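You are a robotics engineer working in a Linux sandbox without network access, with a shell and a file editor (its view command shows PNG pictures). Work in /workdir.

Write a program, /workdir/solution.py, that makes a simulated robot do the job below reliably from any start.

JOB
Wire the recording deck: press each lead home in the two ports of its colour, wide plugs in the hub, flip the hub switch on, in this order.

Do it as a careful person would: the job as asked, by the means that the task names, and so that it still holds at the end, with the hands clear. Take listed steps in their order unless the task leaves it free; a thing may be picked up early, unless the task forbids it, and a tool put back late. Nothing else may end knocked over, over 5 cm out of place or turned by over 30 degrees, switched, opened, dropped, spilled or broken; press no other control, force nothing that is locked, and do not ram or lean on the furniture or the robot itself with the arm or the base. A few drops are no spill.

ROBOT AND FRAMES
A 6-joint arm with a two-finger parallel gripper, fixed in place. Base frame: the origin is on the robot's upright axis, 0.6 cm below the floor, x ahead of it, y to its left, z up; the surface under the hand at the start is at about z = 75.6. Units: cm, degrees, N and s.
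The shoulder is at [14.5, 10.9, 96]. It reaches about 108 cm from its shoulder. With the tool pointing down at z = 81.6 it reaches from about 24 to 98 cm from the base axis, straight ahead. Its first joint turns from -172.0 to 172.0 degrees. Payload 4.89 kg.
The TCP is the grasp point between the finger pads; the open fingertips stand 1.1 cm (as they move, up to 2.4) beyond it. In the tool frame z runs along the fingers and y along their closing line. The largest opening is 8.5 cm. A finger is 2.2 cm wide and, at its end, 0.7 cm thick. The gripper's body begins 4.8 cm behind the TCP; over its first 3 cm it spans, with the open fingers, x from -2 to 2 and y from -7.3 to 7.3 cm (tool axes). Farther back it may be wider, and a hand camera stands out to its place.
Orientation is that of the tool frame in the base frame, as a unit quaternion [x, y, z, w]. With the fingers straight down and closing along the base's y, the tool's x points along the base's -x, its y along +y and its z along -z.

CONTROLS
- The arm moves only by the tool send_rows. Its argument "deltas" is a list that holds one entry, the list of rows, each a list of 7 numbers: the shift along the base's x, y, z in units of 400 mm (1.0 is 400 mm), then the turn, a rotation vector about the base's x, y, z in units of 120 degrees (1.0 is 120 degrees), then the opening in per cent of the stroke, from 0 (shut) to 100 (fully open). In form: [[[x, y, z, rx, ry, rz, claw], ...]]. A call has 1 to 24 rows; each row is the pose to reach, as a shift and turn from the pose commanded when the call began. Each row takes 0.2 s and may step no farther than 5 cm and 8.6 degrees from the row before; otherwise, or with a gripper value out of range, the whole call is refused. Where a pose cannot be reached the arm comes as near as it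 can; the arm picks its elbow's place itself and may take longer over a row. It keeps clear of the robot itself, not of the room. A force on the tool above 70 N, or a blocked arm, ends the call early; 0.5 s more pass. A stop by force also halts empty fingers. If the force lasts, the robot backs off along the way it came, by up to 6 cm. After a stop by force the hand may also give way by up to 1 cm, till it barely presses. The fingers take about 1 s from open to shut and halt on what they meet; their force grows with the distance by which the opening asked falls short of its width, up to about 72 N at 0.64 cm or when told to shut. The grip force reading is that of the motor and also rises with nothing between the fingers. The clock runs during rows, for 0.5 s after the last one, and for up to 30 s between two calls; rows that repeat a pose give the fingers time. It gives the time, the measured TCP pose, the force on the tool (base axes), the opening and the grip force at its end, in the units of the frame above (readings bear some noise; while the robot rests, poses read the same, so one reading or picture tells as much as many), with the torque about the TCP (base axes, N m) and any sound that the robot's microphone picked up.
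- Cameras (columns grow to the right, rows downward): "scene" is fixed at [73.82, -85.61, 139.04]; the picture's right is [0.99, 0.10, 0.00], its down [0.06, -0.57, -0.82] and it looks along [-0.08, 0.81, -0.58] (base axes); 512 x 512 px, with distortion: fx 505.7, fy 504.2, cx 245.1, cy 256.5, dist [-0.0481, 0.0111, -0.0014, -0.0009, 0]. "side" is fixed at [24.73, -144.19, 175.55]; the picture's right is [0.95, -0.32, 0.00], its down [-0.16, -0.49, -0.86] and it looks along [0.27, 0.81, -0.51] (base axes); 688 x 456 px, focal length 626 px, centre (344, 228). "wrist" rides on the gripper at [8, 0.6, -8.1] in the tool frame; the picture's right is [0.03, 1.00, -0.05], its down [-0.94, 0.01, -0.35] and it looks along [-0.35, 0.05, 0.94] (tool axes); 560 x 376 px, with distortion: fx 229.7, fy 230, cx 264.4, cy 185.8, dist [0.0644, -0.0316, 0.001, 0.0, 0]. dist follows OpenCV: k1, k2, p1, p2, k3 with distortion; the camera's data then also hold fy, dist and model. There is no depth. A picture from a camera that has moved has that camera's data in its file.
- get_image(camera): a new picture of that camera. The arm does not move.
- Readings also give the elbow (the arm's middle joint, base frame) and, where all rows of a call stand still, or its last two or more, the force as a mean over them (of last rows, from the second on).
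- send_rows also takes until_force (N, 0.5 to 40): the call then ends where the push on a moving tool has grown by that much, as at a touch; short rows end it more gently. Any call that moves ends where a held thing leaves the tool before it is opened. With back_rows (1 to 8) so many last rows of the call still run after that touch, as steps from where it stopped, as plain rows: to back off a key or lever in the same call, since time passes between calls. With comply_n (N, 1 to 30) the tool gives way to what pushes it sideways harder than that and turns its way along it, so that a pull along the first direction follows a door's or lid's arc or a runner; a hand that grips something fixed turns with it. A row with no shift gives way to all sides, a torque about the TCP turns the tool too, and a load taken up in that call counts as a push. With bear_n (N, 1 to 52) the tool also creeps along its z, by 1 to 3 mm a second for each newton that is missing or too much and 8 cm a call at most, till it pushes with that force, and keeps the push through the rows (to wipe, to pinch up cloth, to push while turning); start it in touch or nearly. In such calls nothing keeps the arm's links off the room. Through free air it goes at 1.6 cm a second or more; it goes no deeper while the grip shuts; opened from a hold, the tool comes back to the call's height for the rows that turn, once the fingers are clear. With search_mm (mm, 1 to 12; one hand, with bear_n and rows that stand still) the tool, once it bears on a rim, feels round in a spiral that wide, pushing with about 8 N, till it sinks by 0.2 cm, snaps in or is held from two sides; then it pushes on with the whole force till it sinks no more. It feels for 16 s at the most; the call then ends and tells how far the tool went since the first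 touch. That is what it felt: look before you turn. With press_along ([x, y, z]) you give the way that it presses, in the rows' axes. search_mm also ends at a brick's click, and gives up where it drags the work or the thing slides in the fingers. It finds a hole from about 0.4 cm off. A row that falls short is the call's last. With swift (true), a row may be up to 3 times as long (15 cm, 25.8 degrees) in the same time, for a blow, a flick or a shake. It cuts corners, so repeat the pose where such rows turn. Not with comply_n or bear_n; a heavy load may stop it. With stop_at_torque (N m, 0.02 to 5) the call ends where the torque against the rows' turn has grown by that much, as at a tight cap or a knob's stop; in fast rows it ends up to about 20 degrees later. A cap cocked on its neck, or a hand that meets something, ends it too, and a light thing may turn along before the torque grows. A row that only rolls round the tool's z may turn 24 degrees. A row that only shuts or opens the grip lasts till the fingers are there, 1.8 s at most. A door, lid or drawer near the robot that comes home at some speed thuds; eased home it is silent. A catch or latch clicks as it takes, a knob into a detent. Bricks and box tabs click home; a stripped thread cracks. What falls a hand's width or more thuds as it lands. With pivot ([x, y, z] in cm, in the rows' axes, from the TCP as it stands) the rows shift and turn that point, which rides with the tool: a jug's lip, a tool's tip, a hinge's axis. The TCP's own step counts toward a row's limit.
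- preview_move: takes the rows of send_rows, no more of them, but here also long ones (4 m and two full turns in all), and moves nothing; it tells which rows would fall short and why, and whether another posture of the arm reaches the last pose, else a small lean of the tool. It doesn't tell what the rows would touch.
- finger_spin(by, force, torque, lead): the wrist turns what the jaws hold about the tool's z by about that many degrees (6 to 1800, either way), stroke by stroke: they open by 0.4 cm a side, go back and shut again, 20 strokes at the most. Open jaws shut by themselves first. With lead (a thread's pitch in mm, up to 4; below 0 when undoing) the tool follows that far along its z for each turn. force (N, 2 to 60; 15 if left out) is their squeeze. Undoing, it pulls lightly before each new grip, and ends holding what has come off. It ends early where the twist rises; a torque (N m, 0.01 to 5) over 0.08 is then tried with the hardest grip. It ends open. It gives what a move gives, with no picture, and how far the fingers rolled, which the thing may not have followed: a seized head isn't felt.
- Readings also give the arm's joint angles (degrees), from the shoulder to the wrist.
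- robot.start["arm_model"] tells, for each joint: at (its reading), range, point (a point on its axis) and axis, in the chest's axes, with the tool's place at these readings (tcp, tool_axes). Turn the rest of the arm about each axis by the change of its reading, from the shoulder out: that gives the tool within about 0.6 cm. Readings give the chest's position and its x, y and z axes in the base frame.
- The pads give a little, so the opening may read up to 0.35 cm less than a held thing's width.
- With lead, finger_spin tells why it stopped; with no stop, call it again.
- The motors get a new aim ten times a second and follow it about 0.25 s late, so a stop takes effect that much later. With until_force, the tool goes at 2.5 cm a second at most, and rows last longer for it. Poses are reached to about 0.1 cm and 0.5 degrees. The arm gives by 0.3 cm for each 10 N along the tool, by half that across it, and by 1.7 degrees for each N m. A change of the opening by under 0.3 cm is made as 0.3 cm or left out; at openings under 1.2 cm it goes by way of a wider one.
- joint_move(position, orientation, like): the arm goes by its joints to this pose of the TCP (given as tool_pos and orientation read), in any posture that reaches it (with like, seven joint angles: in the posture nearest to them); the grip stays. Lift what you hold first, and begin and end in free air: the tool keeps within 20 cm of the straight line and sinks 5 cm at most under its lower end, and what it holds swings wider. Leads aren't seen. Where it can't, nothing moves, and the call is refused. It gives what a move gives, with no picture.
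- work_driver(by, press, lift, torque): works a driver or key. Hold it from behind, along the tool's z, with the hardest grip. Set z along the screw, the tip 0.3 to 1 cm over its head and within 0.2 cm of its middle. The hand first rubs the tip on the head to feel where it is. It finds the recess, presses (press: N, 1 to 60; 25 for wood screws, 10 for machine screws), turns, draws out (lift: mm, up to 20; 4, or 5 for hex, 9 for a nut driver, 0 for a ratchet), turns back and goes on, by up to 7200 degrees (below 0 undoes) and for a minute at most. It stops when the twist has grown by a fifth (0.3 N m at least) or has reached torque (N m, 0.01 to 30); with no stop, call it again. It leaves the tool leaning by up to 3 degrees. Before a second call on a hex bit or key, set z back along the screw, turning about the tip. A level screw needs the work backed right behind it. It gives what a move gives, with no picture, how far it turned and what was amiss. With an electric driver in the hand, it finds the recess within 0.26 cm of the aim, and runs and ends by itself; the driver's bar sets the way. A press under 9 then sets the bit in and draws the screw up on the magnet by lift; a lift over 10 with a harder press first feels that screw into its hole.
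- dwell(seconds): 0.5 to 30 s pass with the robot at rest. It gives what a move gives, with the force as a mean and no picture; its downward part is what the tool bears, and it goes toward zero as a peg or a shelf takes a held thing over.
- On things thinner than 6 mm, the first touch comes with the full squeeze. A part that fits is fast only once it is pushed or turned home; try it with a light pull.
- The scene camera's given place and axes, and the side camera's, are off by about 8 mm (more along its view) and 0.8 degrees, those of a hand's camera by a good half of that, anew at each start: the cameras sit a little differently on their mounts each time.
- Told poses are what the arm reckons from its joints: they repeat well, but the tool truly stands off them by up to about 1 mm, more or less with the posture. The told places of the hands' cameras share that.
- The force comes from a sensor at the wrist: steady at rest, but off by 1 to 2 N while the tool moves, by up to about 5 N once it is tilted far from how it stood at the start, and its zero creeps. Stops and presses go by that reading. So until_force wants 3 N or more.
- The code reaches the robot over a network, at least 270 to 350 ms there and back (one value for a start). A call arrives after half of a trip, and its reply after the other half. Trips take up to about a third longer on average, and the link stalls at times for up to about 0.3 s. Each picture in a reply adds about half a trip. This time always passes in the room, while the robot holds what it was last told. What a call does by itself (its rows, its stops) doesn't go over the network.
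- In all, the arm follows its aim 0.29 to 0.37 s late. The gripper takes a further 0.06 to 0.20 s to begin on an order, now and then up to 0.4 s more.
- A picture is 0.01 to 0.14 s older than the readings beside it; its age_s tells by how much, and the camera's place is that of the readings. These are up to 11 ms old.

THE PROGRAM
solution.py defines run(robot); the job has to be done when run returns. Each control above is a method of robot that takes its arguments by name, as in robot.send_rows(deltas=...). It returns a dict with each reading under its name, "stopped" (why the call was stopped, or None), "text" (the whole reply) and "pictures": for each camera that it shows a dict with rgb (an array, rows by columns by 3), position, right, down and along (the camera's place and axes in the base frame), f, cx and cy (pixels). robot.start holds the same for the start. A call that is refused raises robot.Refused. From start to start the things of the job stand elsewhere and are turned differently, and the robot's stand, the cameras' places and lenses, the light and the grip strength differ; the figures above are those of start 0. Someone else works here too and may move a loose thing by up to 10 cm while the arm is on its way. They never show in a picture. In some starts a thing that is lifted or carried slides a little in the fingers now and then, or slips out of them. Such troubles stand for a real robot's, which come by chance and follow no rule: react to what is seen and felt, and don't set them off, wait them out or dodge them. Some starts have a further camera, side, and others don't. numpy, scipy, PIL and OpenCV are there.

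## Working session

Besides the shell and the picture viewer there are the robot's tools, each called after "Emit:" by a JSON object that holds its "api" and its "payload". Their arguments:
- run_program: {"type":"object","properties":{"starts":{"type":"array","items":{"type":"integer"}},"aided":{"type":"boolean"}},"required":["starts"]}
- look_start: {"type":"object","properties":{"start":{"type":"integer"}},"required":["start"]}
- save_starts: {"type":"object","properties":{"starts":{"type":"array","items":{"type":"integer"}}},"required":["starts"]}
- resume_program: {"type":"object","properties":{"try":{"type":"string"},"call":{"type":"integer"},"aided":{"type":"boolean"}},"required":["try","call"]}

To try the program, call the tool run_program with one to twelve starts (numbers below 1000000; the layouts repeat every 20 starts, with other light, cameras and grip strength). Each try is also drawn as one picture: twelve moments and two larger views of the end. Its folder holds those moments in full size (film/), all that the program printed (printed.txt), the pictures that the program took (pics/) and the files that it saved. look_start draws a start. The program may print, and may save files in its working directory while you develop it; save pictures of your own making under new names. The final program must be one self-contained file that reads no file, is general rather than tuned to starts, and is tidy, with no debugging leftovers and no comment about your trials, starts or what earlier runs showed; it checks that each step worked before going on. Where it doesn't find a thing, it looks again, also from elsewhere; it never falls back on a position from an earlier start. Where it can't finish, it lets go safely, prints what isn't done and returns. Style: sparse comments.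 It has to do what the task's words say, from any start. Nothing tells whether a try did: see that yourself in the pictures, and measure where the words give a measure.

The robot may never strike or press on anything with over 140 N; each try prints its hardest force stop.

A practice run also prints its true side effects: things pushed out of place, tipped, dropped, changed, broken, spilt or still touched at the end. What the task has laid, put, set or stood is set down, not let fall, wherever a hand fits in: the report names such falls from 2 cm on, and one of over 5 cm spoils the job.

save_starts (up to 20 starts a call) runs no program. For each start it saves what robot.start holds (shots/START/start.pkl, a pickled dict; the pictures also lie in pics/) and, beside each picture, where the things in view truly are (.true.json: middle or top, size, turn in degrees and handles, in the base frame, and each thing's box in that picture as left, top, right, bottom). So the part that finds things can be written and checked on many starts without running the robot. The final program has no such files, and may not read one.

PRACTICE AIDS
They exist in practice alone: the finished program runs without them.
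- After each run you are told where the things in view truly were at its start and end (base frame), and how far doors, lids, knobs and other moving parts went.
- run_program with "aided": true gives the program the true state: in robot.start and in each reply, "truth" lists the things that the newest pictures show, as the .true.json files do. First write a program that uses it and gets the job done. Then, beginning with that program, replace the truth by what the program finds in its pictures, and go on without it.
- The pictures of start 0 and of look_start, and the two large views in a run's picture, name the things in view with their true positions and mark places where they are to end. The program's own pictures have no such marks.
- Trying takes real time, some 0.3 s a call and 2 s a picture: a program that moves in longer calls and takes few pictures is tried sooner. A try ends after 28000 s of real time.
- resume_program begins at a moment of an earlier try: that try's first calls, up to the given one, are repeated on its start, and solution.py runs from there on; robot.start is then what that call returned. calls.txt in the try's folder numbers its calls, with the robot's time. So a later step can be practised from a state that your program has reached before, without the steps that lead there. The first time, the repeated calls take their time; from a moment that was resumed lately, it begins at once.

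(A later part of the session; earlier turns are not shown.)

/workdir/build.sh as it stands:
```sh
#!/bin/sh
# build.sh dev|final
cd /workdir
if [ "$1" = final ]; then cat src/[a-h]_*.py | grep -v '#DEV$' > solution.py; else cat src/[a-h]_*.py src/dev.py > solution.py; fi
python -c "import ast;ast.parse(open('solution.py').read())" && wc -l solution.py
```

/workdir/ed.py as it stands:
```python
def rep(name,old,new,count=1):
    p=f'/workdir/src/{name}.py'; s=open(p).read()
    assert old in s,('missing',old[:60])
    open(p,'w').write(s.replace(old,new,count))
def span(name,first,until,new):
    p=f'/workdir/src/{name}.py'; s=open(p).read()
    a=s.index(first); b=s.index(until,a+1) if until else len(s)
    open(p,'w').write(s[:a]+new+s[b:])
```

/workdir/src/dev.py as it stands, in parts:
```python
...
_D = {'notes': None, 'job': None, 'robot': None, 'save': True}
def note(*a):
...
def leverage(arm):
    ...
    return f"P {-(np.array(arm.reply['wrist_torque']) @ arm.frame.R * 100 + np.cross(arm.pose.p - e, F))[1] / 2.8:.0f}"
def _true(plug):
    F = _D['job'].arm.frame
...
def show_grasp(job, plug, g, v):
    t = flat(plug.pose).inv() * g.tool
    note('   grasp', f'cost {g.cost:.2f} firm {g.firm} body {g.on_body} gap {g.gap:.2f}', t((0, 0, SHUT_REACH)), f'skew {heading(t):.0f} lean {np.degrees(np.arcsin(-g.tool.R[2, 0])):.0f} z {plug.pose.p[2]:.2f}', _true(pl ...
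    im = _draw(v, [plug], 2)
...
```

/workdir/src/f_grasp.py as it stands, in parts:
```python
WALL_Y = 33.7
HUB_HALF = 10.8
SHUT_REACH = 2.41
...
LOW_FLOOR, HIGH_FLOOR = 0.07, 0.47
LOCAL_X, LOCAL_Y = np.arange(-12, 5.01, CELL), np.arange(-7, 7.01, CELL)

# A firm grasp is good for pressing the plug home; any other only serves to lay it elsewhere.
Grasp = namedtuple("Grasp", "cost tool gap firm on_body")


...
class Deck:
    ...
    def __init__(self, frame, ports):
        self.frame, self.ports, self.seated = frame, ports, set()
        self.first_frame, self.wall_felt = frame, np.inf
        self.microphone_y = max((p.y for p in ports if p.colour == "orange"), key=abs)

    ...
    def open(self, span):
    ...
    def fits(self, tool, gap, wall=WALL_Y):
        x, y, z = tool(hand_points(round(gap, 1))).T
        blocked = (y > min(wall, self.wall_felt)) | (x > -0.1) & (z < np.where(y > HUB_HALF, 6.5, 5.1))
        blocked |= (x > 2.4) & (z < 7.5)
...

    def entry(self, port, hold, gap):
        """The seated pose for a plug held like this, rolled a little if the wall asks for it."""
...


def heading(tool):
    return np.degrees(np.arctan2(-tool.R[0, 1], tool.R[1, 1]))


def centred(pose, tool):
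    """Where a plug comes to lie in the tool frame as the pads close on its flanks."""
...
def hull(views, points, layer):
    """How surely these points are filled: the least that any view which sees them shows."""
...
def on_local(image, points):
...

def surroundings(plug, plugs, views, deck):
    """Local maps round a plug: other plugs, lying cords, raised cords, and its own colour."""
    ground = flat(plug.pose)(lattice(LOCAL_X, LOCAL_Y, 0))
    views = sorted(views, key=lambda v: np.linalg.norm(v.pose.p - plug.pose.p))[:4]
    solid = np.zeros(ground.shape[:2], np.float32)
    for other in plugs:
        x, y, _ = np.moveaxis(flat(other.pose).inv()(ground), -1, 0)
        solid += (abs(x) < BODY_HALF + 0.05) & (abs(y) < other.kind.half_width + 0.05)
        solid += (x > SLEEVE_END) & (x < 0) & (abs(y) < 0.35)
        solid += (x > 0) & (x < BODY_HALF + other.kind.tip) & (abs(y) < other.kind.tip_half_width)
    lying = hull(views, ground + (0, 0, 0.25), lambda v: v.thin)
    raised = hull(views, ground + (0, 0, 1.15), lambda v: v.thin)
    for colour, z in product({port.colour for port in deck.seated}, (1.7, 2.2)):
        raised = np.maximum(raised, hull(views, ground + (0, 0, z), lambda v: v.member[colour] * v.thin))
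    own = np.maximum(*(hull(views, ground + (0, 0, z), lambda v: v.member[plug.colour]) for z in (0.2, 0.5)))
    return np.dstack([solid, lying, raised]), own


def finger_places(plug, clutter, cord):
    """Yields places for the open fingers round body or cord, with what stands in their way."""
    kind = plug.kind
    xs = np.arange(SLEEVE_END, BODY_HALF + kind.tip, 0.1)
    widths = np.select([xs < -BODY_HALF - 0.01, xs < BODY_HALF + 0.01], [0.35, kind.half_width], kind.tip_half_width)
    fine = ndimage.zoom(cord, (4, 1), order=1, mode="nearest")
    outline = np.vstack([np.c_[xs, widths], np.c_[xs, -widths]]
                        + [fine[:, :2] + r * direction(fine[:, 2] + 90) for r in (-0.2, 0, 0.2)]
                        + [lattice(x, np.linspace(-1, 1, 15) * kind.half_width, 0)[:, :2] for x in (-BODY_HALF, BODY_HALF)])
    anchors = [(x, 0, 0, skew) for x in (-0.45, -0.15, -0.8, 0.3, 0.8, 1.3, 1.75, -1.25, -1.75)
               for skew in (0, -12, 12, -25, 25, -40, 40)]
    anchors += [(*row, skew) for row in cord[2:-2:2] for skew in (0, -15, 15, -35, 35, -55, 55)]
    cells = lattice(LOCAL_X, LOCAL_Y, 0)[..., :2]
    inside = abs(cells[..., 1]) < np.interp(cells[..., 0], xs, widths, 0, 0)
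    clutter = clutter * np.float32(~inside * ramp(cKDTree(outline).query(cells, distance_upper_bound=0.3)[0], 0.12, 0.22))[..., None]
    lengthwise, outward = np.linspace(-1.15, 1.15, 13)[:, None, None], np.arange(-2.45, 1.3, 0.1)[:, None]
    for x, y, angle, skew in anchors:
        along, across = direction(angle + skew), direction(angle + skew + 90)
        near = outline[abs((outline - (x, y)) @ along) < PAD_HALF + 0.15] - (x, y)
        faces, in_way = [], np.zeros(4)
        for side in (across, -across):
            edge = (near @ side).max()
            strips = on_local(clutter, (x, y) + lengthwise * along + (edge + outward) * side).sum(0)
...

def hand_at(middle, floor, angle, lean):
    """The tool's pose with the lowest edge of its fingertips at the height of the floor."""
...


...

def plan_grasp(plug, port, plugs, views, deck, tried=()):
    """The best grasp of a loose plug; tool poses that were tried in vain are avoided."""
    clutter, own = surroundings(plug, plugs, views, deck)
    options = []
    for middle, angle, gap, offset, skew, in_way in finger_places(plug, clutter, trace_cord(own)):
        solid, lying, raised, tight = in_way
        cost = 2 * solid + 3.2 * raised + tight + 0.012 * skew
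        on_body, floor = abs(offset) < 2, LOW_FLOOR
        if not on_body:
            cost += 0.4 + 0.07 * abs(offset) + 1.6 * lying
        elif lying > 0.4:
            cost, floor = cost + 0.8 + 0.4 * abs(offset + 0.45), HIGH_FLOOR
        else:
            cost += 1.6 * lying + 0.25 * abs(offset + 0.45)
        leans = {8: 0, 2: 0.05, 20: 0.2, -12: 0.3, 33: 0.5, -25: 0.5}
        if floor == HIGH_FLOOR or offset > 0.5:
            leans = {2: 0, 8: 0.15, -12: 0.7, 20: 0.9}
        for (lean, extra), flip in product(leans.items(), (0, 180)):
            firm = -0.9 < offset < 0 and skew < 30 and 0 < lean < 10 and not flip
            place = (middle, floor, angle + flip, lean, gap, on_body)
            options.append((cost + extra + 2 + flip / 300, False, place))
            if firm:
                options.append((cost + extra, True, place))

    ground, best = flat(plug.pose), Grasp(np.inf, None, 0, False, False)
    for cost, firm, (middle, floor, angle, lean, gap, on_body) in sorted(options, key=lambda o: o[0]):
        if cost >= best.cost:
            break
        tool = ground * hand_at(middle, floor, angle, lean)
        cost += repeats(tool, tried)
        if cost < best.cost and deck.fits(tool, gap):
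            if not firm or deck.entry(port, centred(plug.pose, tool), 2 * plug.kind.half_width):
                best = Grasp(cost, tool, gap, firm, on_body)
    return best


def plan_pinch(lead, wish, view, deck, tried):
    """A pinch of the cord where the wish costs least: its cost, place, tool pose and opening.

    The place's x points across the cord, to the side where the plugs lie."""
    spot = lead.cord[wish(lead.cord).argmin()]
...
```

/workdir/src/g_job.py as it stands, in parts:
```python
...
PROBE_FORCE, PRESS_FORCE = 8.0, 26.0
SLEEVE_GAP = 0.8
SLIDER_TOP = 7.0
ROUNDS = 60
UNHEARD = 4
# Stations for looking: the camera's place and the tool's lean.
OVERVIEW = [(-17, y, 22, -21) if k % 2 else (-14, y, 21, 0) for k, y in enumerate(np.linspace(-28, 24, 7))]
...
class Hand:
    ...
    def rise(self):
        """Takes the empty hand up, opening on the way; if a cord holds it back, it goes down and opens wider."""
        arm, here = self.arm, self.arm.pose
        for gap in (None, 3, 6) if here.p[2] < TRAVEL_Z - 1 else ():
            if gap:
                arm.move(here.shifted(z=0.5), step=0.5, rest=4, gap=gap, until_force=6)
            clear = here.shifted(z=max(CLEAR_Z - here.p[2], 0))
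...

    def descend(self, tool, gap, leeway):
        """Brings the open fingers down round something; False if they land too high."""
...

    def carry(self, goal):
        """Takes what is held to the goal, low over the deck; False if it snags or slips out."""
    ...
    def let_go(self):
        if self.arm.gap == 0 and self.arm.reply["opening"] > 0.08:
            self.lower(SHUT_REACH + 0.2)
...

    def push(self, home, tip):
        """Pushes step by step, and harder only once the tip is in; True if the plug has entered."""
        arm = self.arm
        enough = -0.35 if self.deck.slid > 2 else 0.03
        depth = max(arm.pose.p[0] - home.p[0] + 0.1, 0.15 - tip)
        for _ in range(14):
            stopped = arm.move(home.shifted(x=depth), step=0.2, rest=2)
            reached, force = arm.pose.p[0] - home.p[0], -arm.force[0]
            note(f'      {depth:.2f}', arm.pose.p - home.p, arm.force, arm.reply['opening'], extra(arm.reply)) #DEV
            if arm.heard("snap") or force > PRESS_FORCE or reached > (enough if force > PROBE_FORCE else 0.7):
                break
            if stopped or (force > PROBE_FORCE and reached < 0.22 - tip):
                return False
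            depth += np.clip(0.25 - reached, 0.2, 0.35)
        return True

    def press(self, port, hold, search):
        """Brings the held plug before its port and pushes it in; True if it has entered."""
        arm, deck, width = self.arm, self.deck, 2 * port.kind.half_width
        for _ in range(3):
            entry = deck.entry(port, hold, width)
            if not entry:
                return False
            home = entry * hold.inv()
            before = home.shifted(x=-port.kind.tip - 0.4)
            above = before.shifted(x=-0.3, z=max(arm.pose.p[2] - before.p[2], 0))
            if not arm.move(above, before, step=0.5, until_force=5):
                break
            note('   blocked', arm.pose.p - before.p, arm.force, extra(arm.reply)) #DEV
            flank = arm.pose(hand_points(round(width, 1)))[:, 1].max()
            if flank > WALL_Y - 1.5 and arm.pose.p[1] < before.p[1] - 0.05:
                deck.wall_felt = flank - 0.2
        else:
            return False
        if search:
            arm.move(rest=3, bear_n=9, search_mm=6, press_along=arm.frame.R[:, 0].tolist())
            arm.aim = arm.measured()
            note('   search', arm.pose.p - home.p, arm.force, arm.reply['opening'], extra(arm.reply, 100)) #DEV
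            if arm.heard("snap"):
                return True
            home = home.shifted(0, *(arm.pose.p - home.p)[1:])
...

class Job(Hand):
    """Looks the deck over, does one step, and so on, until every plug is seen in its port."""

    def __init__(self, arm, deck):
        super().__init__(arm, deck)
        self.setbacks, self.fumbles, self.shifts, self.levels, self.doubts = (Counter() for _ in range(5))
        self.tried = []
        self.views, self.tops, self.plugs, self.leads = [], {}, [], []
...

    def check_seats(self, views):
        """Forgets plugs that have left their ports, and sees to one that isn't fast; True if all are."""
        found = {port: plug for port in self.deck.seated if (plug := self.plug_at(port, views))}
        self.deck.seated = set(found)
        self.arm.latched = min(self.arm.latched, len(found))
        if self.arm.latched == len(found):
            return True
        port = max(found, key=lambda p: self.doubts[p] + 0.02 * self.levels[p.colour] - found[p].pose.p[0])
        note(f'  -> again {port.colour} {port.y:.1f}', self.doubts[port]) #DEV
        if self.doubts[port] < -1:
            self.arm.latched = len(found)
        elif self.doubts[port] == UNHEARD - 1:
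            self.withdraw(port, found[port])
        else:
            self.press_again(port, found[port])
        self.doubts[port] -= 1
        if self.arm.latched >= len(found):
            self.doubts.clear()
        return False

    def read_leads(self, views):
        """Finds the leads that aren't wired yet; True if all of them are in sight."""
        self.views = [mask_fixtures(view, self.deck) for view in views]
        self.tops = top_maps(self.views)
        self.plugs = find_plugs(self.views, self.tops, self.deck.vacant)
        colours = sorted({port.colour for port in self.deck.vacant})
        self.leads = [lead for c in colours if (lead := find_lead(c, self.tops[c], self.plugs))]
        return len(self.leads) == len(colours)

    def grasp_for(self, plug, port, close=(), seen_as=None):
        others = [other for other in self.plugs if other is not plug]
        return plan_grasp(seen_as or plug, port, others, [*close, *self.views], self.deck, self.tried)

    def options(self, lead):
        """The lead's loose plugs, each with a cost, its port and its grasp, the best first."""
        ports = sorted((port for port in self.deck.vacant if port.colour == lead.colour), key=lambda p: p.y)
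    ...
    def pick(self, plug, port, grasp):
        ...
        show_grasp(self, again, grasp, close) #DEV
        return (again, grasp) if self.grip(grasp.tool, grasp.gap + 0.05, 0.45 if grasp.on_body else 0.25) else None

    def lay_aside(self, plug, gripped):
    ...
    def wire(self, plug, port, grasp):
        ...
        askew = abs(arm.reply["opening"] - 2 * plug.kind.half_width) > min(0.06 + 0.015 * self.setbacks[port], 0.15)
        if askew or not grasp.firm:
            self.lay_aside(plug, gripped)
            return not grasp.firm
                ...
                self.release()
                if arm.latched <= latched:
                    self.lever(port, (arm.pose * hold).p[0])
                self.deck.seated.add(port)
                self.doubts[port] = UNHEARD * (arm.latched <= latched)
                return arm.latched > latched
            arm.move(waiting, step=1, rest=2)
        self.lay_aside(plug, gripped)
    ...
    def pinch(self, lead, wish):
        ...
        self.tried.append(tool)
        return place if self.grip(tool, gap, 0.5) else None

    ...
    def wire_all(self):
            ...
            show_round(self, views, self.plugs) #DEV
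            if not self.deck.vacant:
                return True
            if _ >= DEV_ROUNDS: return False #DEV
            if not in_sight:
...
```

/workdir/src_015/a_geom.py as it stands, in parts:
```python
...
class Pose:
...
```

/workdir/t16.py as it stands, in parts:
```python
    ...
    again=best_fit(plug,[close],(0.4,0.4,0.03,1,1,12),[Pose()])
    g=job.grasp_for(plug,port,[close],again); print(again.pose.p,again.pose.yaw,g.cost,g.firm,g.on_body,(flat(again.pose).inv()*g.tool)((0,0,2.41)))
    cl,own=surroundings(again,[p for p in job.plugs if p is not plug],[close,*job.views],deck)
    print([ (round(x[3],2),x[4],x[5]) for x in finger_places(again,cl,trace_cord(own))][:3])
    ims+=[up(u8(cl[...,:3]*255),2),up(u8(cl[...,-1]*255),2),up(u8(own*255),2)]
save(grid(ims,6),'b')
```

View /workdir/tmp/a.png

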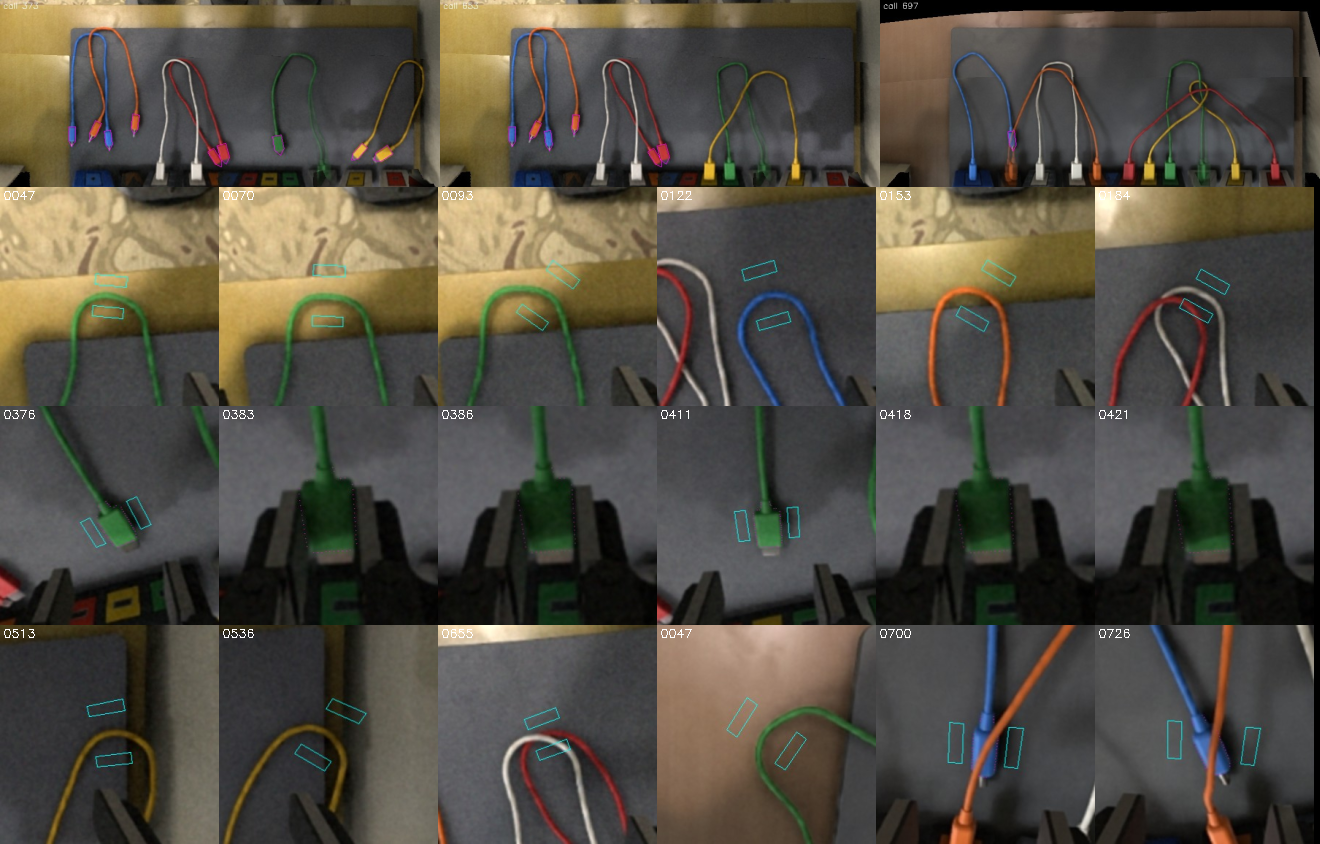

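View /workdir/tmp/b.png

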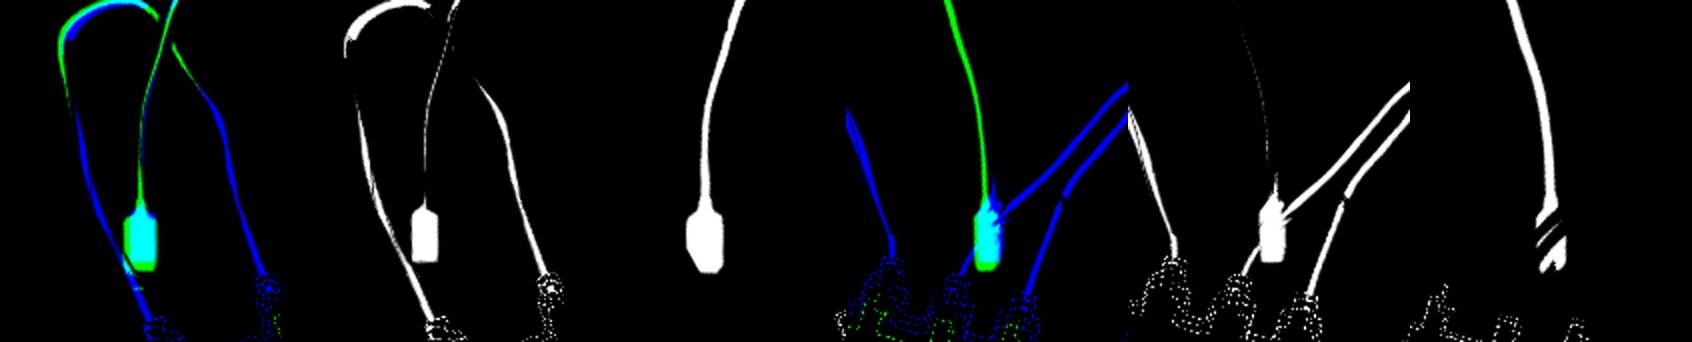

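```bash
cd /workdir; python - <<'E'
from tools import *
import re
for run in ['018_start8','018_start9','018_start13']:
    L=log(run); print(run,'empty',[(r['opening'],r['gripper_force']) for n,k,r in L[-14:] if n=='send_rows' and k['deltas'][0][0][6]==0])
import glob
for d in sorted(glob.glob('runs/018*')+glob.glob('runs/015*')):
    t=open(d+'/notes.txt').read()
    print(d[5:],re.findall(r'shut 1\.\d+ (\d+)',t)[:1],' '.join(f'{a}>{b}' for a,b in re.findall(r'shut (0\.\d+) \S+ .*\n(?:   (?:up|carried \[.*?\]) (\S+))?',t)))
E
```

```text
018_start8 empty [(0.0, 54.7), (0.0, 54.7), (0.0, 54.8), (0.0, 55.2), (0.0, 55.2), (0.0, 54.9)]
018_start9 empty [(0.0, 34.1), (0.0, 34.5), (0.0, 34.6), (0.0, 34.7), (0.0, 34.7), (0.0, 34.4)]
018_start13 empty [(0.0, 44.1), (0.0, 44.2), (0.0, 44.0), (0.0, 44.3), (0.0, 44.3), (0.0, 43.8)]
015_start0 ['71'] 0.2>0.16 0.24>0.16 0.24>0.2 0.24>0.24 0.16>0.16 0.88> 0.92> 0.88> 0.92> 0.88> 0.88> 0.88> 0.92> 0.88> 0.88> 0.88> 0.88>0.88 0.88> 0.08>0.08 0.2>0.16 0.88> 0.88>
015_start1 ['27'] 0.24>0.24 0.28>0.28 0.32>0.28 0.32>0.28 0.24>0.24 0.92> 0.92>0.92 0.92>0.88 0.92>0.92
015_start3 ['71'] 0.25>0.2 0.2>0.17 0.25>0.17 0.25>0.2 0.11>0.11 0.2> 0.08> 0.25>0.11 0.25>0.17 0.0> 0.53> 0.25>0.2 0.2>0.2
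015_start4 ['29'] 0.32>0.29 0.21>0.21 0.29>0.29 0.29>0.29 0.25>0.25 0.29>0.29 0.32>0.29 0.29>0.29 0.29>0.29 0.91> 0.87> 0.91> 0.91> 0.21>0.21 0.29>0.29 0.21>0.21
015_start5 ['30'] 0.29>0.24 0.19>0.19 0.29>0.29 0.29>0.29 0.29>0.29 0.29>0.29 0.32>0.29 0.32>0.29 0.67>0.67
015_start6 ['31'] 0.3>0.27 0.27>0.27 0.27>0.23 0.27>0.27 0.27>0.27 0.19> 0.23> 0.3>0.27 0.27>0.27 0.19>0.19 0.15>
015_start7 ['96'] 0.0> 0.2>0.04 0.0> 0.0> 0.2>0.2 0.12>0.12 0.2>0.16 0.08> 0.2>0.08
015_start8 ['77'] 0.13>0.13 0.23>0.23 0.21>0.21 0.23>0.21 0.23>0.16 0.23>0.21 0.23>0.23 0.0> 0.0> 0.05> 0.0> 0.05>
018_start0 ['71'] 0.2>0.2 0.24>0.2 0.24>0.2 0.24>0.24 0.08>0.08 0.24>0.16
018_start1 ['28'] 0.24>0.24 0.28>0.28 0.28>0.28 0.32>0.28 0.2>0.2 0.0> 0.32>0.28 0.28>
018_start13 ['60'] 0.24>0.2 0.24>0.2 0.24>0.2 0.24>0.2 0.24>0.24 0.24>0.2 0.24>0.16
018_start3 ['72'] 0.2>0.2 0.25>0.17 0.25>0.2 0.25>0.17 0.25>0.2 0.11>0.11 0.25>0.25
018_start4 ['29'] 0.32>0.29 0.25>0.21 0.29>0.29 0.29>0.29 0.29>0.29 0.25>0.25 0.29>0.29 0.29> 0.11> 0.29>0.25 0.25> 0.32>0.29 0.29>0.29
018_start7 ['96'] 0.04> 0.04> 0.2>0.16 0.2>0.2 0.2>0.16 0.0> 0.12>0.12 0.56> 0.04> 0.04> 0.12>0.12 0.12> 0.24> 0.2>0.2
018_start8 ['77'] 0.0> 0.08>0.08 0.23>0.23 0.23>0.21 0.23>0.16 0.23>0.21 0.21>0.13 0.21>
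018_start9 ['57'] 0.24>0.24 0.24>0.21 0.28>0.24 0.24>0.24 0.24>0.24 0.56> 0.24>0.17
```

```bash
cd /workdir; cp -r src src_018; cat > e6.py <<'E'
from ed import *
# ---- f_grasp
rep('f_grasp','''# A firm grasp is good for pressing the plug home; any other only serves to lay it elsewhere.
Grasp = namedtuple("Grasp", "cost tool gap firm on_body")''','''# A firm grasp is good for pressing the plug home; any other only serves to lay it elsewhere.
# With a landing, the fingers come down there shut and push raised cords aside on their way in.
Grasp = namedtuple("Grasp", "cost tool gap firm on_body landing")''')
rep('f_grasp','self.first_frame, self.wall_felt = frame, np.inf','self.first_frame = frame')
rep('f_grasp','(y > min(wall, self.wall_felt))','(y > wall)')
span('f_grasp','    def entry(self','\n\ndef heading','''    def admits(self, port, hold, leeway=0.0):
        """Whether there is room for the hand once a plug held like this is home."""
        return self.fits(seat(port).shifted(x=-leeway) * hold.inv(), 2 * port.kind.half_width, WALL_Y + 0.6)
''')
span('f_grasp','def surroundings','def hand_at','''def surroundings(plug, plugs, views, deck):
    """Local maps round a plug: other plugs, lying, low and raised cords; and the course of its own cord."""
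    ground = flat(plug.pose)(lattice(LOCAL_X, LOCAL_Y, 0))
    views = sorted(views, key=lambda v: np.linalg.norm(v.pose.p - plug.pose.p))[:4]
    solid = np.zeros(ground.shape[:2], np.float32)
    for other in plugs:
        x, y, _ = np.moveaxis(flat(other.pose).inv()(ground), -1, 0)
        solid += (abs(x) < BODY_HALF + 0.05) & (abs(y) < other.kind.half_width + 0.05)
        solid += (x > SLEEVE_END) & (x < 0) & (abs(y) < 0.35)
        solid += (x > 0) & (x < BODY_HALF + other.kind.tip) & (abs(y) < other.kind.tip_half_width)
    cord = trace_cord(np.maximum(*(hull(views, ground + (0, 0, z), lambda v: v.member[plug.colour]) for z in (0.2, 0.5))))
    cells = lattice(LOCAL_X, LOCAL_Y, 0)[..., :2]
    gaps = cKDTree(outline_of(plug.kind, cord)).query(cells, distance_upper_bound=0.3)[0]
    outside = np.float32(ramp(gaps, 0.12, 0.22) * (abs(cells[..., 1]) >= half_widths(plug.kind, cells[..., 0])))

    lying, low, raised = (outside * hull(views, ground + (0, 0, z), lambda v: v.thin) for z in (0.25, 0.8, 1.15))
    raised = np.maximum(raised, hull(views, ground + (0, 0, 1.2), lambda v: (1 - v.member[plug.colour]) * v.thin))
    for colour, z in product({port.colour for port in deck.seated}, (1.7, 2.2)):
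        cords = hull(views, ground + (0, 0, z), lambda v: v.member[colour] * v.thin)
        raised = np.maximum(raised, cords * outside if colour == plug.colour else cords)
    return np.dstack([solid * outside, lying, low, ramp(raised, 0.3, 0.8)]), cord


def half_widths(kind, xs):
    return np.select([xs < SLEEVE_END, xs < -BODY_HALF - 0.01, xs < BODY_HALF + 0.01, xs < BODY_HALF + kind.tip],
                     [0, 0.35, kind.half_width, kind.tip_half_width])


def outline_of(kind, cord):
    xs = np.arange(SLEEVE_END, BODY_HALF + kind.tip, 0.1)
    fine = ndimage.zoom(cord, (4, 1), order=1, mode="nearest")
    return np.vstack([np.c_[xs, side * half_widths(kind, xs)] for side in (-1, 1)]
                     + [fine[:, :2] + r * direction(fine[:, 2] + 90) for r in (-0.2, 0, 0.2)]
                     + [lattice(x, np.linspace(-1, 1, 15) * kind.half_width, 0)[:, :2] for x in (-BODY_HALF, BODY_HALF)])


def finger_places(kind, clutter, cord):
    """Yields places for the open fingers round body or cord, with what stands in their way."""
    outline = outline_of(kind, cord)
    anchors = [(x, 0, 0, skew) for x in (-0.45, -0.15, -0.8, 0.3, 0.8, 1.3, 1.75, -1.25, -1.75)
               for skew in (0, -12, 12, -25, 25, -40, 40)]
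    anchors += [(*row, skew) for row in cord[2:-2:2] for skew in (0, -15, 15, -35, 35, -55, 55)]
    lengthwise, outward = np.linspace(-1.15, 1.15, 13)[:, None, None], np.arange(-2.45, 1.3, 0.1)[:, None]
    for x, y, angle, skew in anchors:
        along, across = direction(angle + skew), direction(angle + skew + 90)
        near = outline[abs((outline - (x, y)) @ along) < PAD_HALF + 0.15] - (x, y)
        faces, in_way = [], np.zeros(5)
        for side in (across, -across):
            edge = (near @ side).max()
            strips = on_local(clutter, (x, y) + lengthwise * along + (edge + outward) * side).sum(0)
            swept = (0.02 * strips * (edge + outward > 0)).cumsum(0)[-5:]
            choices = np.c_[np.minimum(swept / (0.03, 0.2, 0.3, 0.3), (9, 1, 1, 1)), (0.3, 0.14, 0.05, 0.01, 0)]
            best = np.argmin(choices @ (2, 1, 0.5, 0.5, 1))
            faces.append(edge + 0.12 + 0.1 * best)
            in_way += choices[best]
        middle = (x, y) + across * (faces[0] - faces[1]) / 2
        yield middle, angle + skew, sum(faces), np.copysign(np.hypot(x, y), x), abs(skew), in_way


def landing_place(middle, angle, clutter, cord):
    """Where shut fingers best come down beside raised cords, on the same side as the plug's cord, and its cost."""
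    axes = direction(np.array([angle, angle + 90]))
    offsets = lattice((0, -0.7, -1.4), np.arange(-3, 3.1, 0.3), 0).reshape(-1, 3)[:, :2]
    places = middle + offsets @ axes
    footprint = lattice(np.linspace(-1.4, 1.4, 15), np.linspace(-1.1, 1.1, 23), 0).reshape(-1, 3)[:, :2] @ axes
    solid, _, _, raised = 0.02 * on_local(clutter, places[:, None] + footprint).sum(1).T
    to_cord = np.linspace(places, cord[:8][-1, :2], 60)
    parted = on_local(cv2.blur(clutter[..., 3], (3, 3)), to_cord).max(0)
    costs = 3.2 * np.minimum((solid + raised) / 0.3, 1) + 2 * parted + 0.1 * np.linalg.norm(offsets, axis=1)
    return places[costs.argmin()], costs.min()


''')
span('f_grasp','def plan_grasp','def plan_pinch','''def plan_grasp(plug, port, plugs, views, deck, tried=()):
    """The best grasp of a loose plug; tool poses that were tried in vain are avoided."""
    clutter, cord = surroundings(plug, plugs, views, deck)
    options = []
    for middle, angle, gap, offset, skew, in_way in finger_places(plug.kind, clutter, cord):
        solid, lying, low, raised, tight = in_way
        on_body, floor = abs(offset) < 2, LOW_FLOOR
        landing, approach = None, 3.2 * raised
        if on_body and approach > 0.5:
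            place, cost = landing_place(middle, angle, clutter, cord)
            if 0.4 + cost + low < approach:
                landing, approach = place, 0.4 + cost + low
        cost = 2 * solid + approach + tight + 0.012 * skew
        if not on_body:
            cost += 0.7 + 0.07 * abs(offset) + 1.6 * lying
        elif lying > 0.4:
            cost, floor = cost + 0.8 + 0.4 * abs(offset + 0.45), HIGH_FLOOR
        else:
            cost += 1.6 * lying + 0.25 * abs(offset + 0.45)
        leans = {8: 0, 2: 0.05, 20: 0.2, -12: 0.3, 33: 0.5, -25: 0.5}
        if floor == HIGH_FLOOR or offset > 0.5:
            leans = {2: 0, 8: 0.15, -12: 0.7, 20: 0.9}
        for (lean, extra), flip in product(leans.items(), (0, 180)):
            firm = -0.9 < offset < 0 and skew < 30 and 0 < lean < 10 and not flip
            place = (middle, floor, angle + flip, lean, gap, on_body, landing)
            options.append((cost + extra + 2 + flip / 300, False, place))
            if firm:
                options.append((cost + extra, True, place))

    ground, best = flat(plug.pose), Grasp(np.inf, None, 0, False, False, None)
    top = plug.pose.p[2] - ground.p[2] + plug.kind.half_height
    for cost, firm, (middle, floor, angle, lean, gap, on_body, landing) in sorted(options, key=lambda o: o[0]):
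        if cost >= best.cost:
            break
        tool = ground * hand_at(middle, floor, angle, lean)
        landing = None if landing is None else ground * hand_at(landing, top + 0.15, angle, lean)
        cost += repeats(tool, tried)
        if cost < best.cost and deck.fits(tool, gap) and (not landing or deck.fits(landing, 0)):
            if not firm or deck.admits(port, centred(plug.pose, tool)):
                best = Grasp(cost, tool, gap, firm, on_body, landing)
    return best


''')
# ---- g_job
rep('g_job','SLEEVE_GAP = 0.8\n','SLEEVE_GAP, CORD_GAP = 0.8, 0.08\nWALL_ROLL = 10.0\n')
rep('g_job','UNHEARD = 4\n','')
rep('g_job','''        arm, here = self.arm, self.arm.pose
        for gap in''','''        arm, here = self.arm, self.arm.pose
        if not self.deck.fits(here, arm.gap, WALL_Y - 0.5):
            here = Pose(here.p, rot("x", WALL_ROLL / 2) @ here.R)
        for gap in''')
span('g_job','    def descend','    def carry','''    def descend(self, tool, gap, leeway, landing=None):
        """Brings the open fingers down round something; False if they land too high."""
        arm = self.arm
        if landing:
            if not self.descend(landing, CORD_GAP, 0.3):
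                return False
            stopped = arm.move(tool.shifted(z=landing.p[2] - tool.p[2]), step=0.3, until_force=6)
            arm.move(gap=gap, rest=4)
        else:
            self.route(tool.shifted(z=5.5), gap=gap, rest=0 if arm.gap < gap + 3.5 else 3)
            stopped = arm.move(tool.shifted(z=1.2), step=0.5, rest=0, until_force=6)
        if not stopped:
            arm.move(tool, step=0.25, until_force=5)
        note('   landed', arm.pose.p - tool.p, extra(arm.reply)) #DEV
        return arm.pose.p[2] - tool.p[2] < leeway

    def shut(self, gap):
        """Shuts the fingers, gently if a gap is asked; True if they hold something."""
        self.arm.move(gap=gap, rest=3)
        note('   shut', self.arm.reply['opening'], self.arm.reply['gripper_force'], extra(self.arm.reply)) #DEV
        if self.holding:
            return True
        self.release()
        return False

    @property
    def holding(self):
        return self.arm.reply["opening"] > self.arm.gap + 0.06 and self.arm.gap <= CORD_GAP

''')
rep('g_job','''        if self.arm.gap == 0 and self.arm.reply["opening"] > 0.08:''','''        if self.holding:''')
span('g_job','    def push(self','\n\nclass Job','''    def push(self, home, tip):
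        """Feels the tip in, then pushes once briskly and further by steps; True if the plug has entered.

        It stops where the light deck gives way instead of the port."""
        arm, onset, last = self.arm, None, np.inf
        depth = max(arm.pose.p[0] - home.p[0] + 0.1, 0.15 - tip)
        for _ in range(14):
            stopped = arm.move(home.shifted(x=depth), step=0.2, rest=2)
            reached, force = arm.pose.p[0] - home.p[0], -arm.force[0]
            note(f'      {depth:.2f}', arm.pose.p - home.p, arm.force, arm.reply['opening'], extra(arm.reply)) #DEV
            if arm.heard("snap") or force > PRESS_FORCE or reached > 0.7:
                break
            if stopped or (force > PROBE_FORCE and reached < 0.22 - tip):
                return False
            if onset is None and force > 4 and reached > -0.58:
                onset = max(reached - force / 30, -0.72)
                depth = onset + 0.8
                arm.move(home.shifted(x=onset, z=-0.25), step=0.2, rest=2)
                arm.send([home.shifted(x=x, z=-0.25) for x in (onset + 1.4, depth, depth)])
                note(f'      jab {onset:.2f}', arm.pose.p - home.p, arm.force, extra(arm.reply)) #DEV
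                if arm.heard("snap"):
                    break
            elif onset is not None and force > 3:
                if reached > onset + 0.7 and force < last + 3:
                    break
                last = force
            depth += np.clip(0.25 - reached, 0.25, 0.35)
        return True

    def press(self, port, hold, search):
        """Brings the held plug before its port and pushes it in; True if it has entered."""
        arm, roll = self.arm, 0
        if not self.deck.admits(port, hold, 0.4):
            return False
        for _ in range(3):
            home = seat(port) * Pose(R=rot("x", roll)) * hold.inv()
            before = home.shifted(x=-port.kind.tip - 0.4)
            above = before.shifted(x=-0.3, z=max(arm.pose.p[2] - before.p[2], 0))
            if not arm.move(above, before, step=0.5, until_force=5):
                break
            note('   blocked', arm.pose.p - before.p, arm.force, extra(arm.reply)) #DEV
            roll = by_wall(port) * min(roll + 2 + 8 * abs(before.p[1] - arm.pose.p[1]), 7)
        else:
            return False
        if search:
            arm.move(rest=3, bear_n=9, search_mm=6, press_along=arm.frame.R[:, 0].tolist())
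            arm.aim = arm.measured()
            note('   search', arm.pose.p - home.p, arm.force, arm.reply['opening'], extra(arm.reply, 100)) #DEV
            if arm.heard("snap"):
                return True
            home = home.shifted(0, *(arm.pose.p - home.p)[1:])
        return self.push(home, port.kind.tip)

    def lever(self, port, middle):
        """Presses home a plug that lies between the open fingers, its middle at this x; True if it snaps in.

        The fingers tip forward against its shoulders while their ends pin the light deck down."""
        arm, latched = self.arm, self.arm.latched
        edge, roll = Pose((-PAD_HALF, 0, SHUT_REACH)), WALL_ROLL * by_wall(port)

        def stance(x, z, lean=0.0):
            return Pose((x, port.y + (PORT_Z - z) * np.radians(roll), z), attitude(0, lean, roll)) * edge.inv()

        x = middle - BODY_HALF - 0.7
        arm.move(stance(x, PORT_Z - 0.2), step=0.4, until_force=7)
        tell(self, port, 'back') #DEV
        arm.move(stance(x, -0.3), step=0.25, until_force=4, gap=2.4 if abs(port.y) < HUB_HALF else 3)
        tell(self, port, 'down') #DEV
        arm.move(stance(x, (arm.pose * edge).p[2] + 0.15), gap=SLEEVE_GAP, rest=4)
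        arm.move(stance(x, -0.4), step=0.1, until_force=4)
        z = (arm.pose * edge).p[2] + 0.1
        for bearing in (1.5, 2.2, 2.2) if z < 0.75 else ():
            if not arm.move(stance(x, z), stance(x + 1.5, z), step=0.1, until_force=6) or arm.latched > latched:
                break
            x = (arm.pose * edge).p[0]
            tell(self, port, 'touch') #DEV
            for lean in range(0, -19, -3):
                if lean < -10 and not self.deck.fits(stance(x, 0, lean), SLEEVE_GAP, np.inf):
                    break
                arm.move(stance(x, z, lean).shifted(z=-bearing), step=0.3, turn=1.5, rest=2)
                note(f'      lever {lean}', (arm.pose * edge).p - (0, port.y, 0), arm.force, leverage(arm), extra(arm.reply)) #DEV
                if arm.latched > latched or arm.force[0] < -PRESS_FORCE:
                    break
            if arm.latched > latched:
                arm.move(stance(x - 0.1, z + 0.2), step=0.4, turn=4, rest=0)
                break
            # A plug that droops jams: its shoulders are stroked upward before the next go.
            arm.move(stance(x - 0.1, z), step=0.4, turn=4)
            arm.move(stance(x + 1, z), step=0.1, until_force=6)
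            x = (arm.pose * edge).p[0] - 0.4
            arm.move(stance(x + 0.5, z), stance(x + 0.5, z + 0.5), stance(x, z + 0.5), step=0.1)
            tell(self, port, 'lifted') #DEV
        return arm.latched > latched

    def secure(self, port, middle):
        """Levers a plug home, or else pulls lightly on it and lays it down if it comes; True if it is fast."""
        arm = self.arm
        if not self.lever(port, middle):
            behind = arm.pose.shifted(z=SHUT_REACH + 1.1 - arm.pose.p[2])
            arm.move(behind, step=0.3)
            if not self.shut(CORD_GAP):
                return False
            if not (arm.move(behind.shifted(x=-1.5), step=0.1, until_force=4) and self.holding) or arm.heard("pop"):
                self.carry(Pose((behind.p[0] - 6, min(port.y, 25), behind.p[2]), attitude()))
                self.lower(SHUT_REACH + 0.2)
                return False
            note('   holds') #DEV
        self.release()
        return True
''')
rep('f_grasp','def heading(tool)','''def by_wall(port):
    return port.y > WALL_Y - 8


def heading(tool)''')
rep('g_job','''self.levels, self.doubts = (Counter() for _ in range(5))
        self.tried = []''','''self.levels = (Counter() for _ in range(4))
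        self.tried, self.proven = [], set()''')
span('g_job','    def check_seats','    def read_leads','''    def check_seats(self, views):
        """Forgets plugs that have left their ports, and sees to one that has come loose; True if all are fast."""
        found = {port: plug for port in self.deck.seated if (plug := self.plug_at(port, views))}
        self.deck.seated = set(found)
        proud = {port: seat(port).p[0] - found[port].pose.p[0] for port in self.deck.seated - self.proven}
        port = max(proud, key=proud.get, default=None)
        if self.arm.latched >= len(found) or not port or proud[port] < 0.15 * len(self.proven) - 0.2:
            self.arm.latched, self.proven = len(found), set()
            return True
        note(f'  -> again {port.colour} {port.y:.1f}', round(proud[port], 2)) #DEV
        middle = found[port].pose.p[0]
        tool = Pose((middle, port.y, PORT_Z), rot("x", WALL_ROLL * by_wall(port))) * hand_at((-0.45, 0), -0.45, 0, 8)
        if self.descend(tool, 2 * port.kind.half_width + 0.8, 0.3):
            if self.secure(port, middle):
                self.proven.add(port)
            else:
                self.deck.seated.remove(port)
        return False

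    def draw_back(self):
        """Draws the deck back toward its first place, with the fingertips on a bare spot."""
        arm = self.arm
        spots = lattice(np.arange(-24.0, -9), np.arange(-29.0, 25), 0).reshape(-1, 3)
        ways = ((arm.frame.inv() * self.deck.first_frame)(spots) - spots)[:, :2]
        crowd = on_map(cv2.blur(sum(self.tops.values()), (40, 40)), spots)
        best = np.argmax(np.linalg.norm(ways, axis=1) + 0.1 * abs(spots[:, 1]) - 50 * crowd)
        tool = hand_at(spots[best, :2], 0, 0, 0)
        note('  -> draw back', spots[best], ways[best]) #DEV
        if self.descend(tool, CORD_GAP, 0.2):
            way = ways[best] * (1 + 0.6 / np.linalg.norm(ways[best]))
            arm.move(tool.shifted(z=-2.2), tool.shifted(*way, -2.2), step=0.3)
            note('   drawn', arm.pose.p - tool.p, arm.force, extra(arm.reply)) #DEV
            arm.move(arm.pose.shifted(z=1), step=0.5)

''')
rep('g_job','''        return (again, grasp) if self.grip(grasp.tool, grasp.gap + 0.05, 0.45 if grasp.on_body else 0.25) else None
''','''        leeway, gap = (0.45, 0) if grasp.on_body else (0.25, CORD_GAP)
        if self.descend(grasp.tool, grasp.gap + 0.05, leeway, grasp.landing) and self.shut(gap):
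            return again, grasp
        return None
''')
rep('g_job','''        if askew or not grasp.firm:
''','''        if grasp.landing:
            arm.move(gripped.shifted(*-2.2 * direction(plug.pose.yaw), 0.3), step=0.4, rest=0, until_force=6)
        if askew or not grasp.firm:
''')
rep('g_job','''                if arm.latched <= latched:
                    self.lever(port, (arm.pose * hold).p[0])
                self.deck.seated.add(port)
                self.doubts[port] = UNHEARD * (arm.latched <= latched)
                return arm.latched > latched
''','''                if arm.latched > latched or self.secure(port, (arm.pose * hold).p[0]):
                    self.deck.seated.add(port)
                    self.proven = {port}
                return port in self.deck.seated
''')
rep('g_job','return place if self.grip(tool, gap, 0.5) else None','return place if self.descend(tool, gap, 0.5) and self.shut(CORD_GAP) else None')
rep('g_job','''            if not self.deck.vacant:
                return True
''','''            if self.deck.slid > 2.5 + 0.15 * self.shifts["deck"]:
                self.shifts["deck"] += 1
                self.draw_back()
                continue
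            if not self.deck.vacant:
                return True
''')
rep('dev','def _true(plug)','''def tell(self, port, s):
    arm = self.arm; t = ''
    if not _D['robot'].truth: return
    for q in arm.listen(arm.robot.get_image(camera='wrist'))['truth']:
        P = arm.frame.inv()(q['centre'])
        if q['name'] == f'{port.kind.name} {port.colour} plug' and abs(P[1] - port.y) < 2.5 and P[0] > -3.5:
            t = f"plug {P - (0, port.y, 0)} yaw {(q['yaw'] - arm.frame.yaw) % 180 - 90:.0f} tilt {q['tilt'] - 90}"
    note('     @' + s, arm.pose((-1.1, 0, 2.41)) - (0, port.y, 0), t)
def _true(plug)''')
rep('dev',"gap {g.gap:.2f}'","gap {g.gap:.2f}' + (f' PART {(g.landing.p - g.tool.p).round(1)}' if g.landing else '')")
E
python e6.py; ./build.sh dev; sed -i 's/finger_places(again,cl,trace_cord(own))/finger_places(again.kind,cl,own)/; s/,up(u8(own\*255),2)\]/]/; s/(0,0,2.41)))$/(0,0,2.41)),g.landing and (flat(again.pose).inv()*g.landing)((0,0,2.41)))/; s/)\]\[:3\])/)][:1])/' t16.py; python t16.py 018_start4:560:yellow:wide 018_start4:533:yellow:wide 018_start4:618:yellow:wide 018_start4:672:yellow:wide 018_start0:395:red:narrow 018_start8:697:blue:round 018_start8:723:blue:round 018_start8:488:white:narrow 018_start9:370:yellow:wide 018_start1:1031:blue:round 018_start7:236:white:narrow 018_start13:522:orange:round
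```

```text
1897 solution.py
[-8.01  9.42  0.45] -21.65194582680386 0.4355207866556276 True True [-0.45 -0.    0.22] [-0.45  0.3   1.2 ]
[(np.float64(-0.45), 0, array([0., 0., 0., 1., 0.]))]
[-3.41 15.42  0.45] -11.879500400054544 0.7603028292014385 True True [-0.78  0.09  0.22] [-1.28  1.12  1.2 ]
[(np.float64(-0.45), 0, array([0.  , 0.  , 0.16, 1.06, 0.  ]))]
[-9.5   8.65  0.71] 9.44274864504557 0.6453705343473846 True True [-0.45  0.    0.22] [-0.45  0.6   1.46]
[(np.float64(-0.45), 0, array([0.  , 0.07, 0.07, 1.  , 0.  ]))]
[-7.8   3.9   0.46] 1.1442458323519549 0.7318792044481295 True True [-0.15 -0.    0.22] [-1.55  2.1   1.21]
[(np.float64(-0.45), 0, array([0.  , 0.03, 0.29, 0.56, 0.  ]))]
[-6.17  5.93  0.45] 15.226185637766378 0.7160926245185845 True True [-0.45  0.    0.22] [-1.15 -1.8   1.2 ]
[(np.float64(-0.45), 0, array([0.  , 0.  , 0.12, 2.  , 0.  ]))]
[ -5.86 -20.08   0.55] 4.789847472099573 0.5918454149924219 True True [-0.45  0.    0.22] [-0.45 -1.8   1.4 ]
[(np.float64(-0.45), 0, array([0.  , 0.  , 0.01, 1.57, 0.  ]))]
[ -5.82 -20.01   0.55] 4.783953960972971 0.45556523227691653 True True [-0.15  0.02  0.22] None
[(np.float64(-0.45), 0, array([0. , 0. , 0. , 0.3, 0. ]))]
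[ -7.41 -20.35   0.45] -19.773615497322375 2.903 False False [-2.9  -0.    0.22] None
[(np.float64(-0.45), 0, array([9.  , 1.  , 1.01, 1.  , 0.  ]))]
[-5.33 16.57  0.45] 3.831879756926453 0.40146424427377214 True True [-0.45 -0.    0.22] [-0.45 -0.    1.2 ]
[(np.float64(-0.45), 0, array([0., 0., 0., 1., 0.]))]
[ -6.22 -21.32   0.55] 5.440254472421507 0.46005562547206275 True True [-0.45 -0.    0.22] [-0.45 -0.6   1.4 ]
[(np.float64(-0.45), 0, array([0., 0., 0., 1., 0.]))]
[-5.22  3.18  0.45] 2.700151778057405 2.8572987666353584 False True [ 1.75 -0.2   0.11] None
[(np.float64(-0.45), 0, array([5.77, 0.25, 0.18, 0.07, 0.3 ]))]
[ -4.85 -22.31   0.55] 0.6654690190858192 2.3143505263142288 False True [ 0.8  -0.    0.11] None
[(np.float64(-0.45), 0, array([9.  , 1.  , 0.66, 0.12, 0.  ]))]
```

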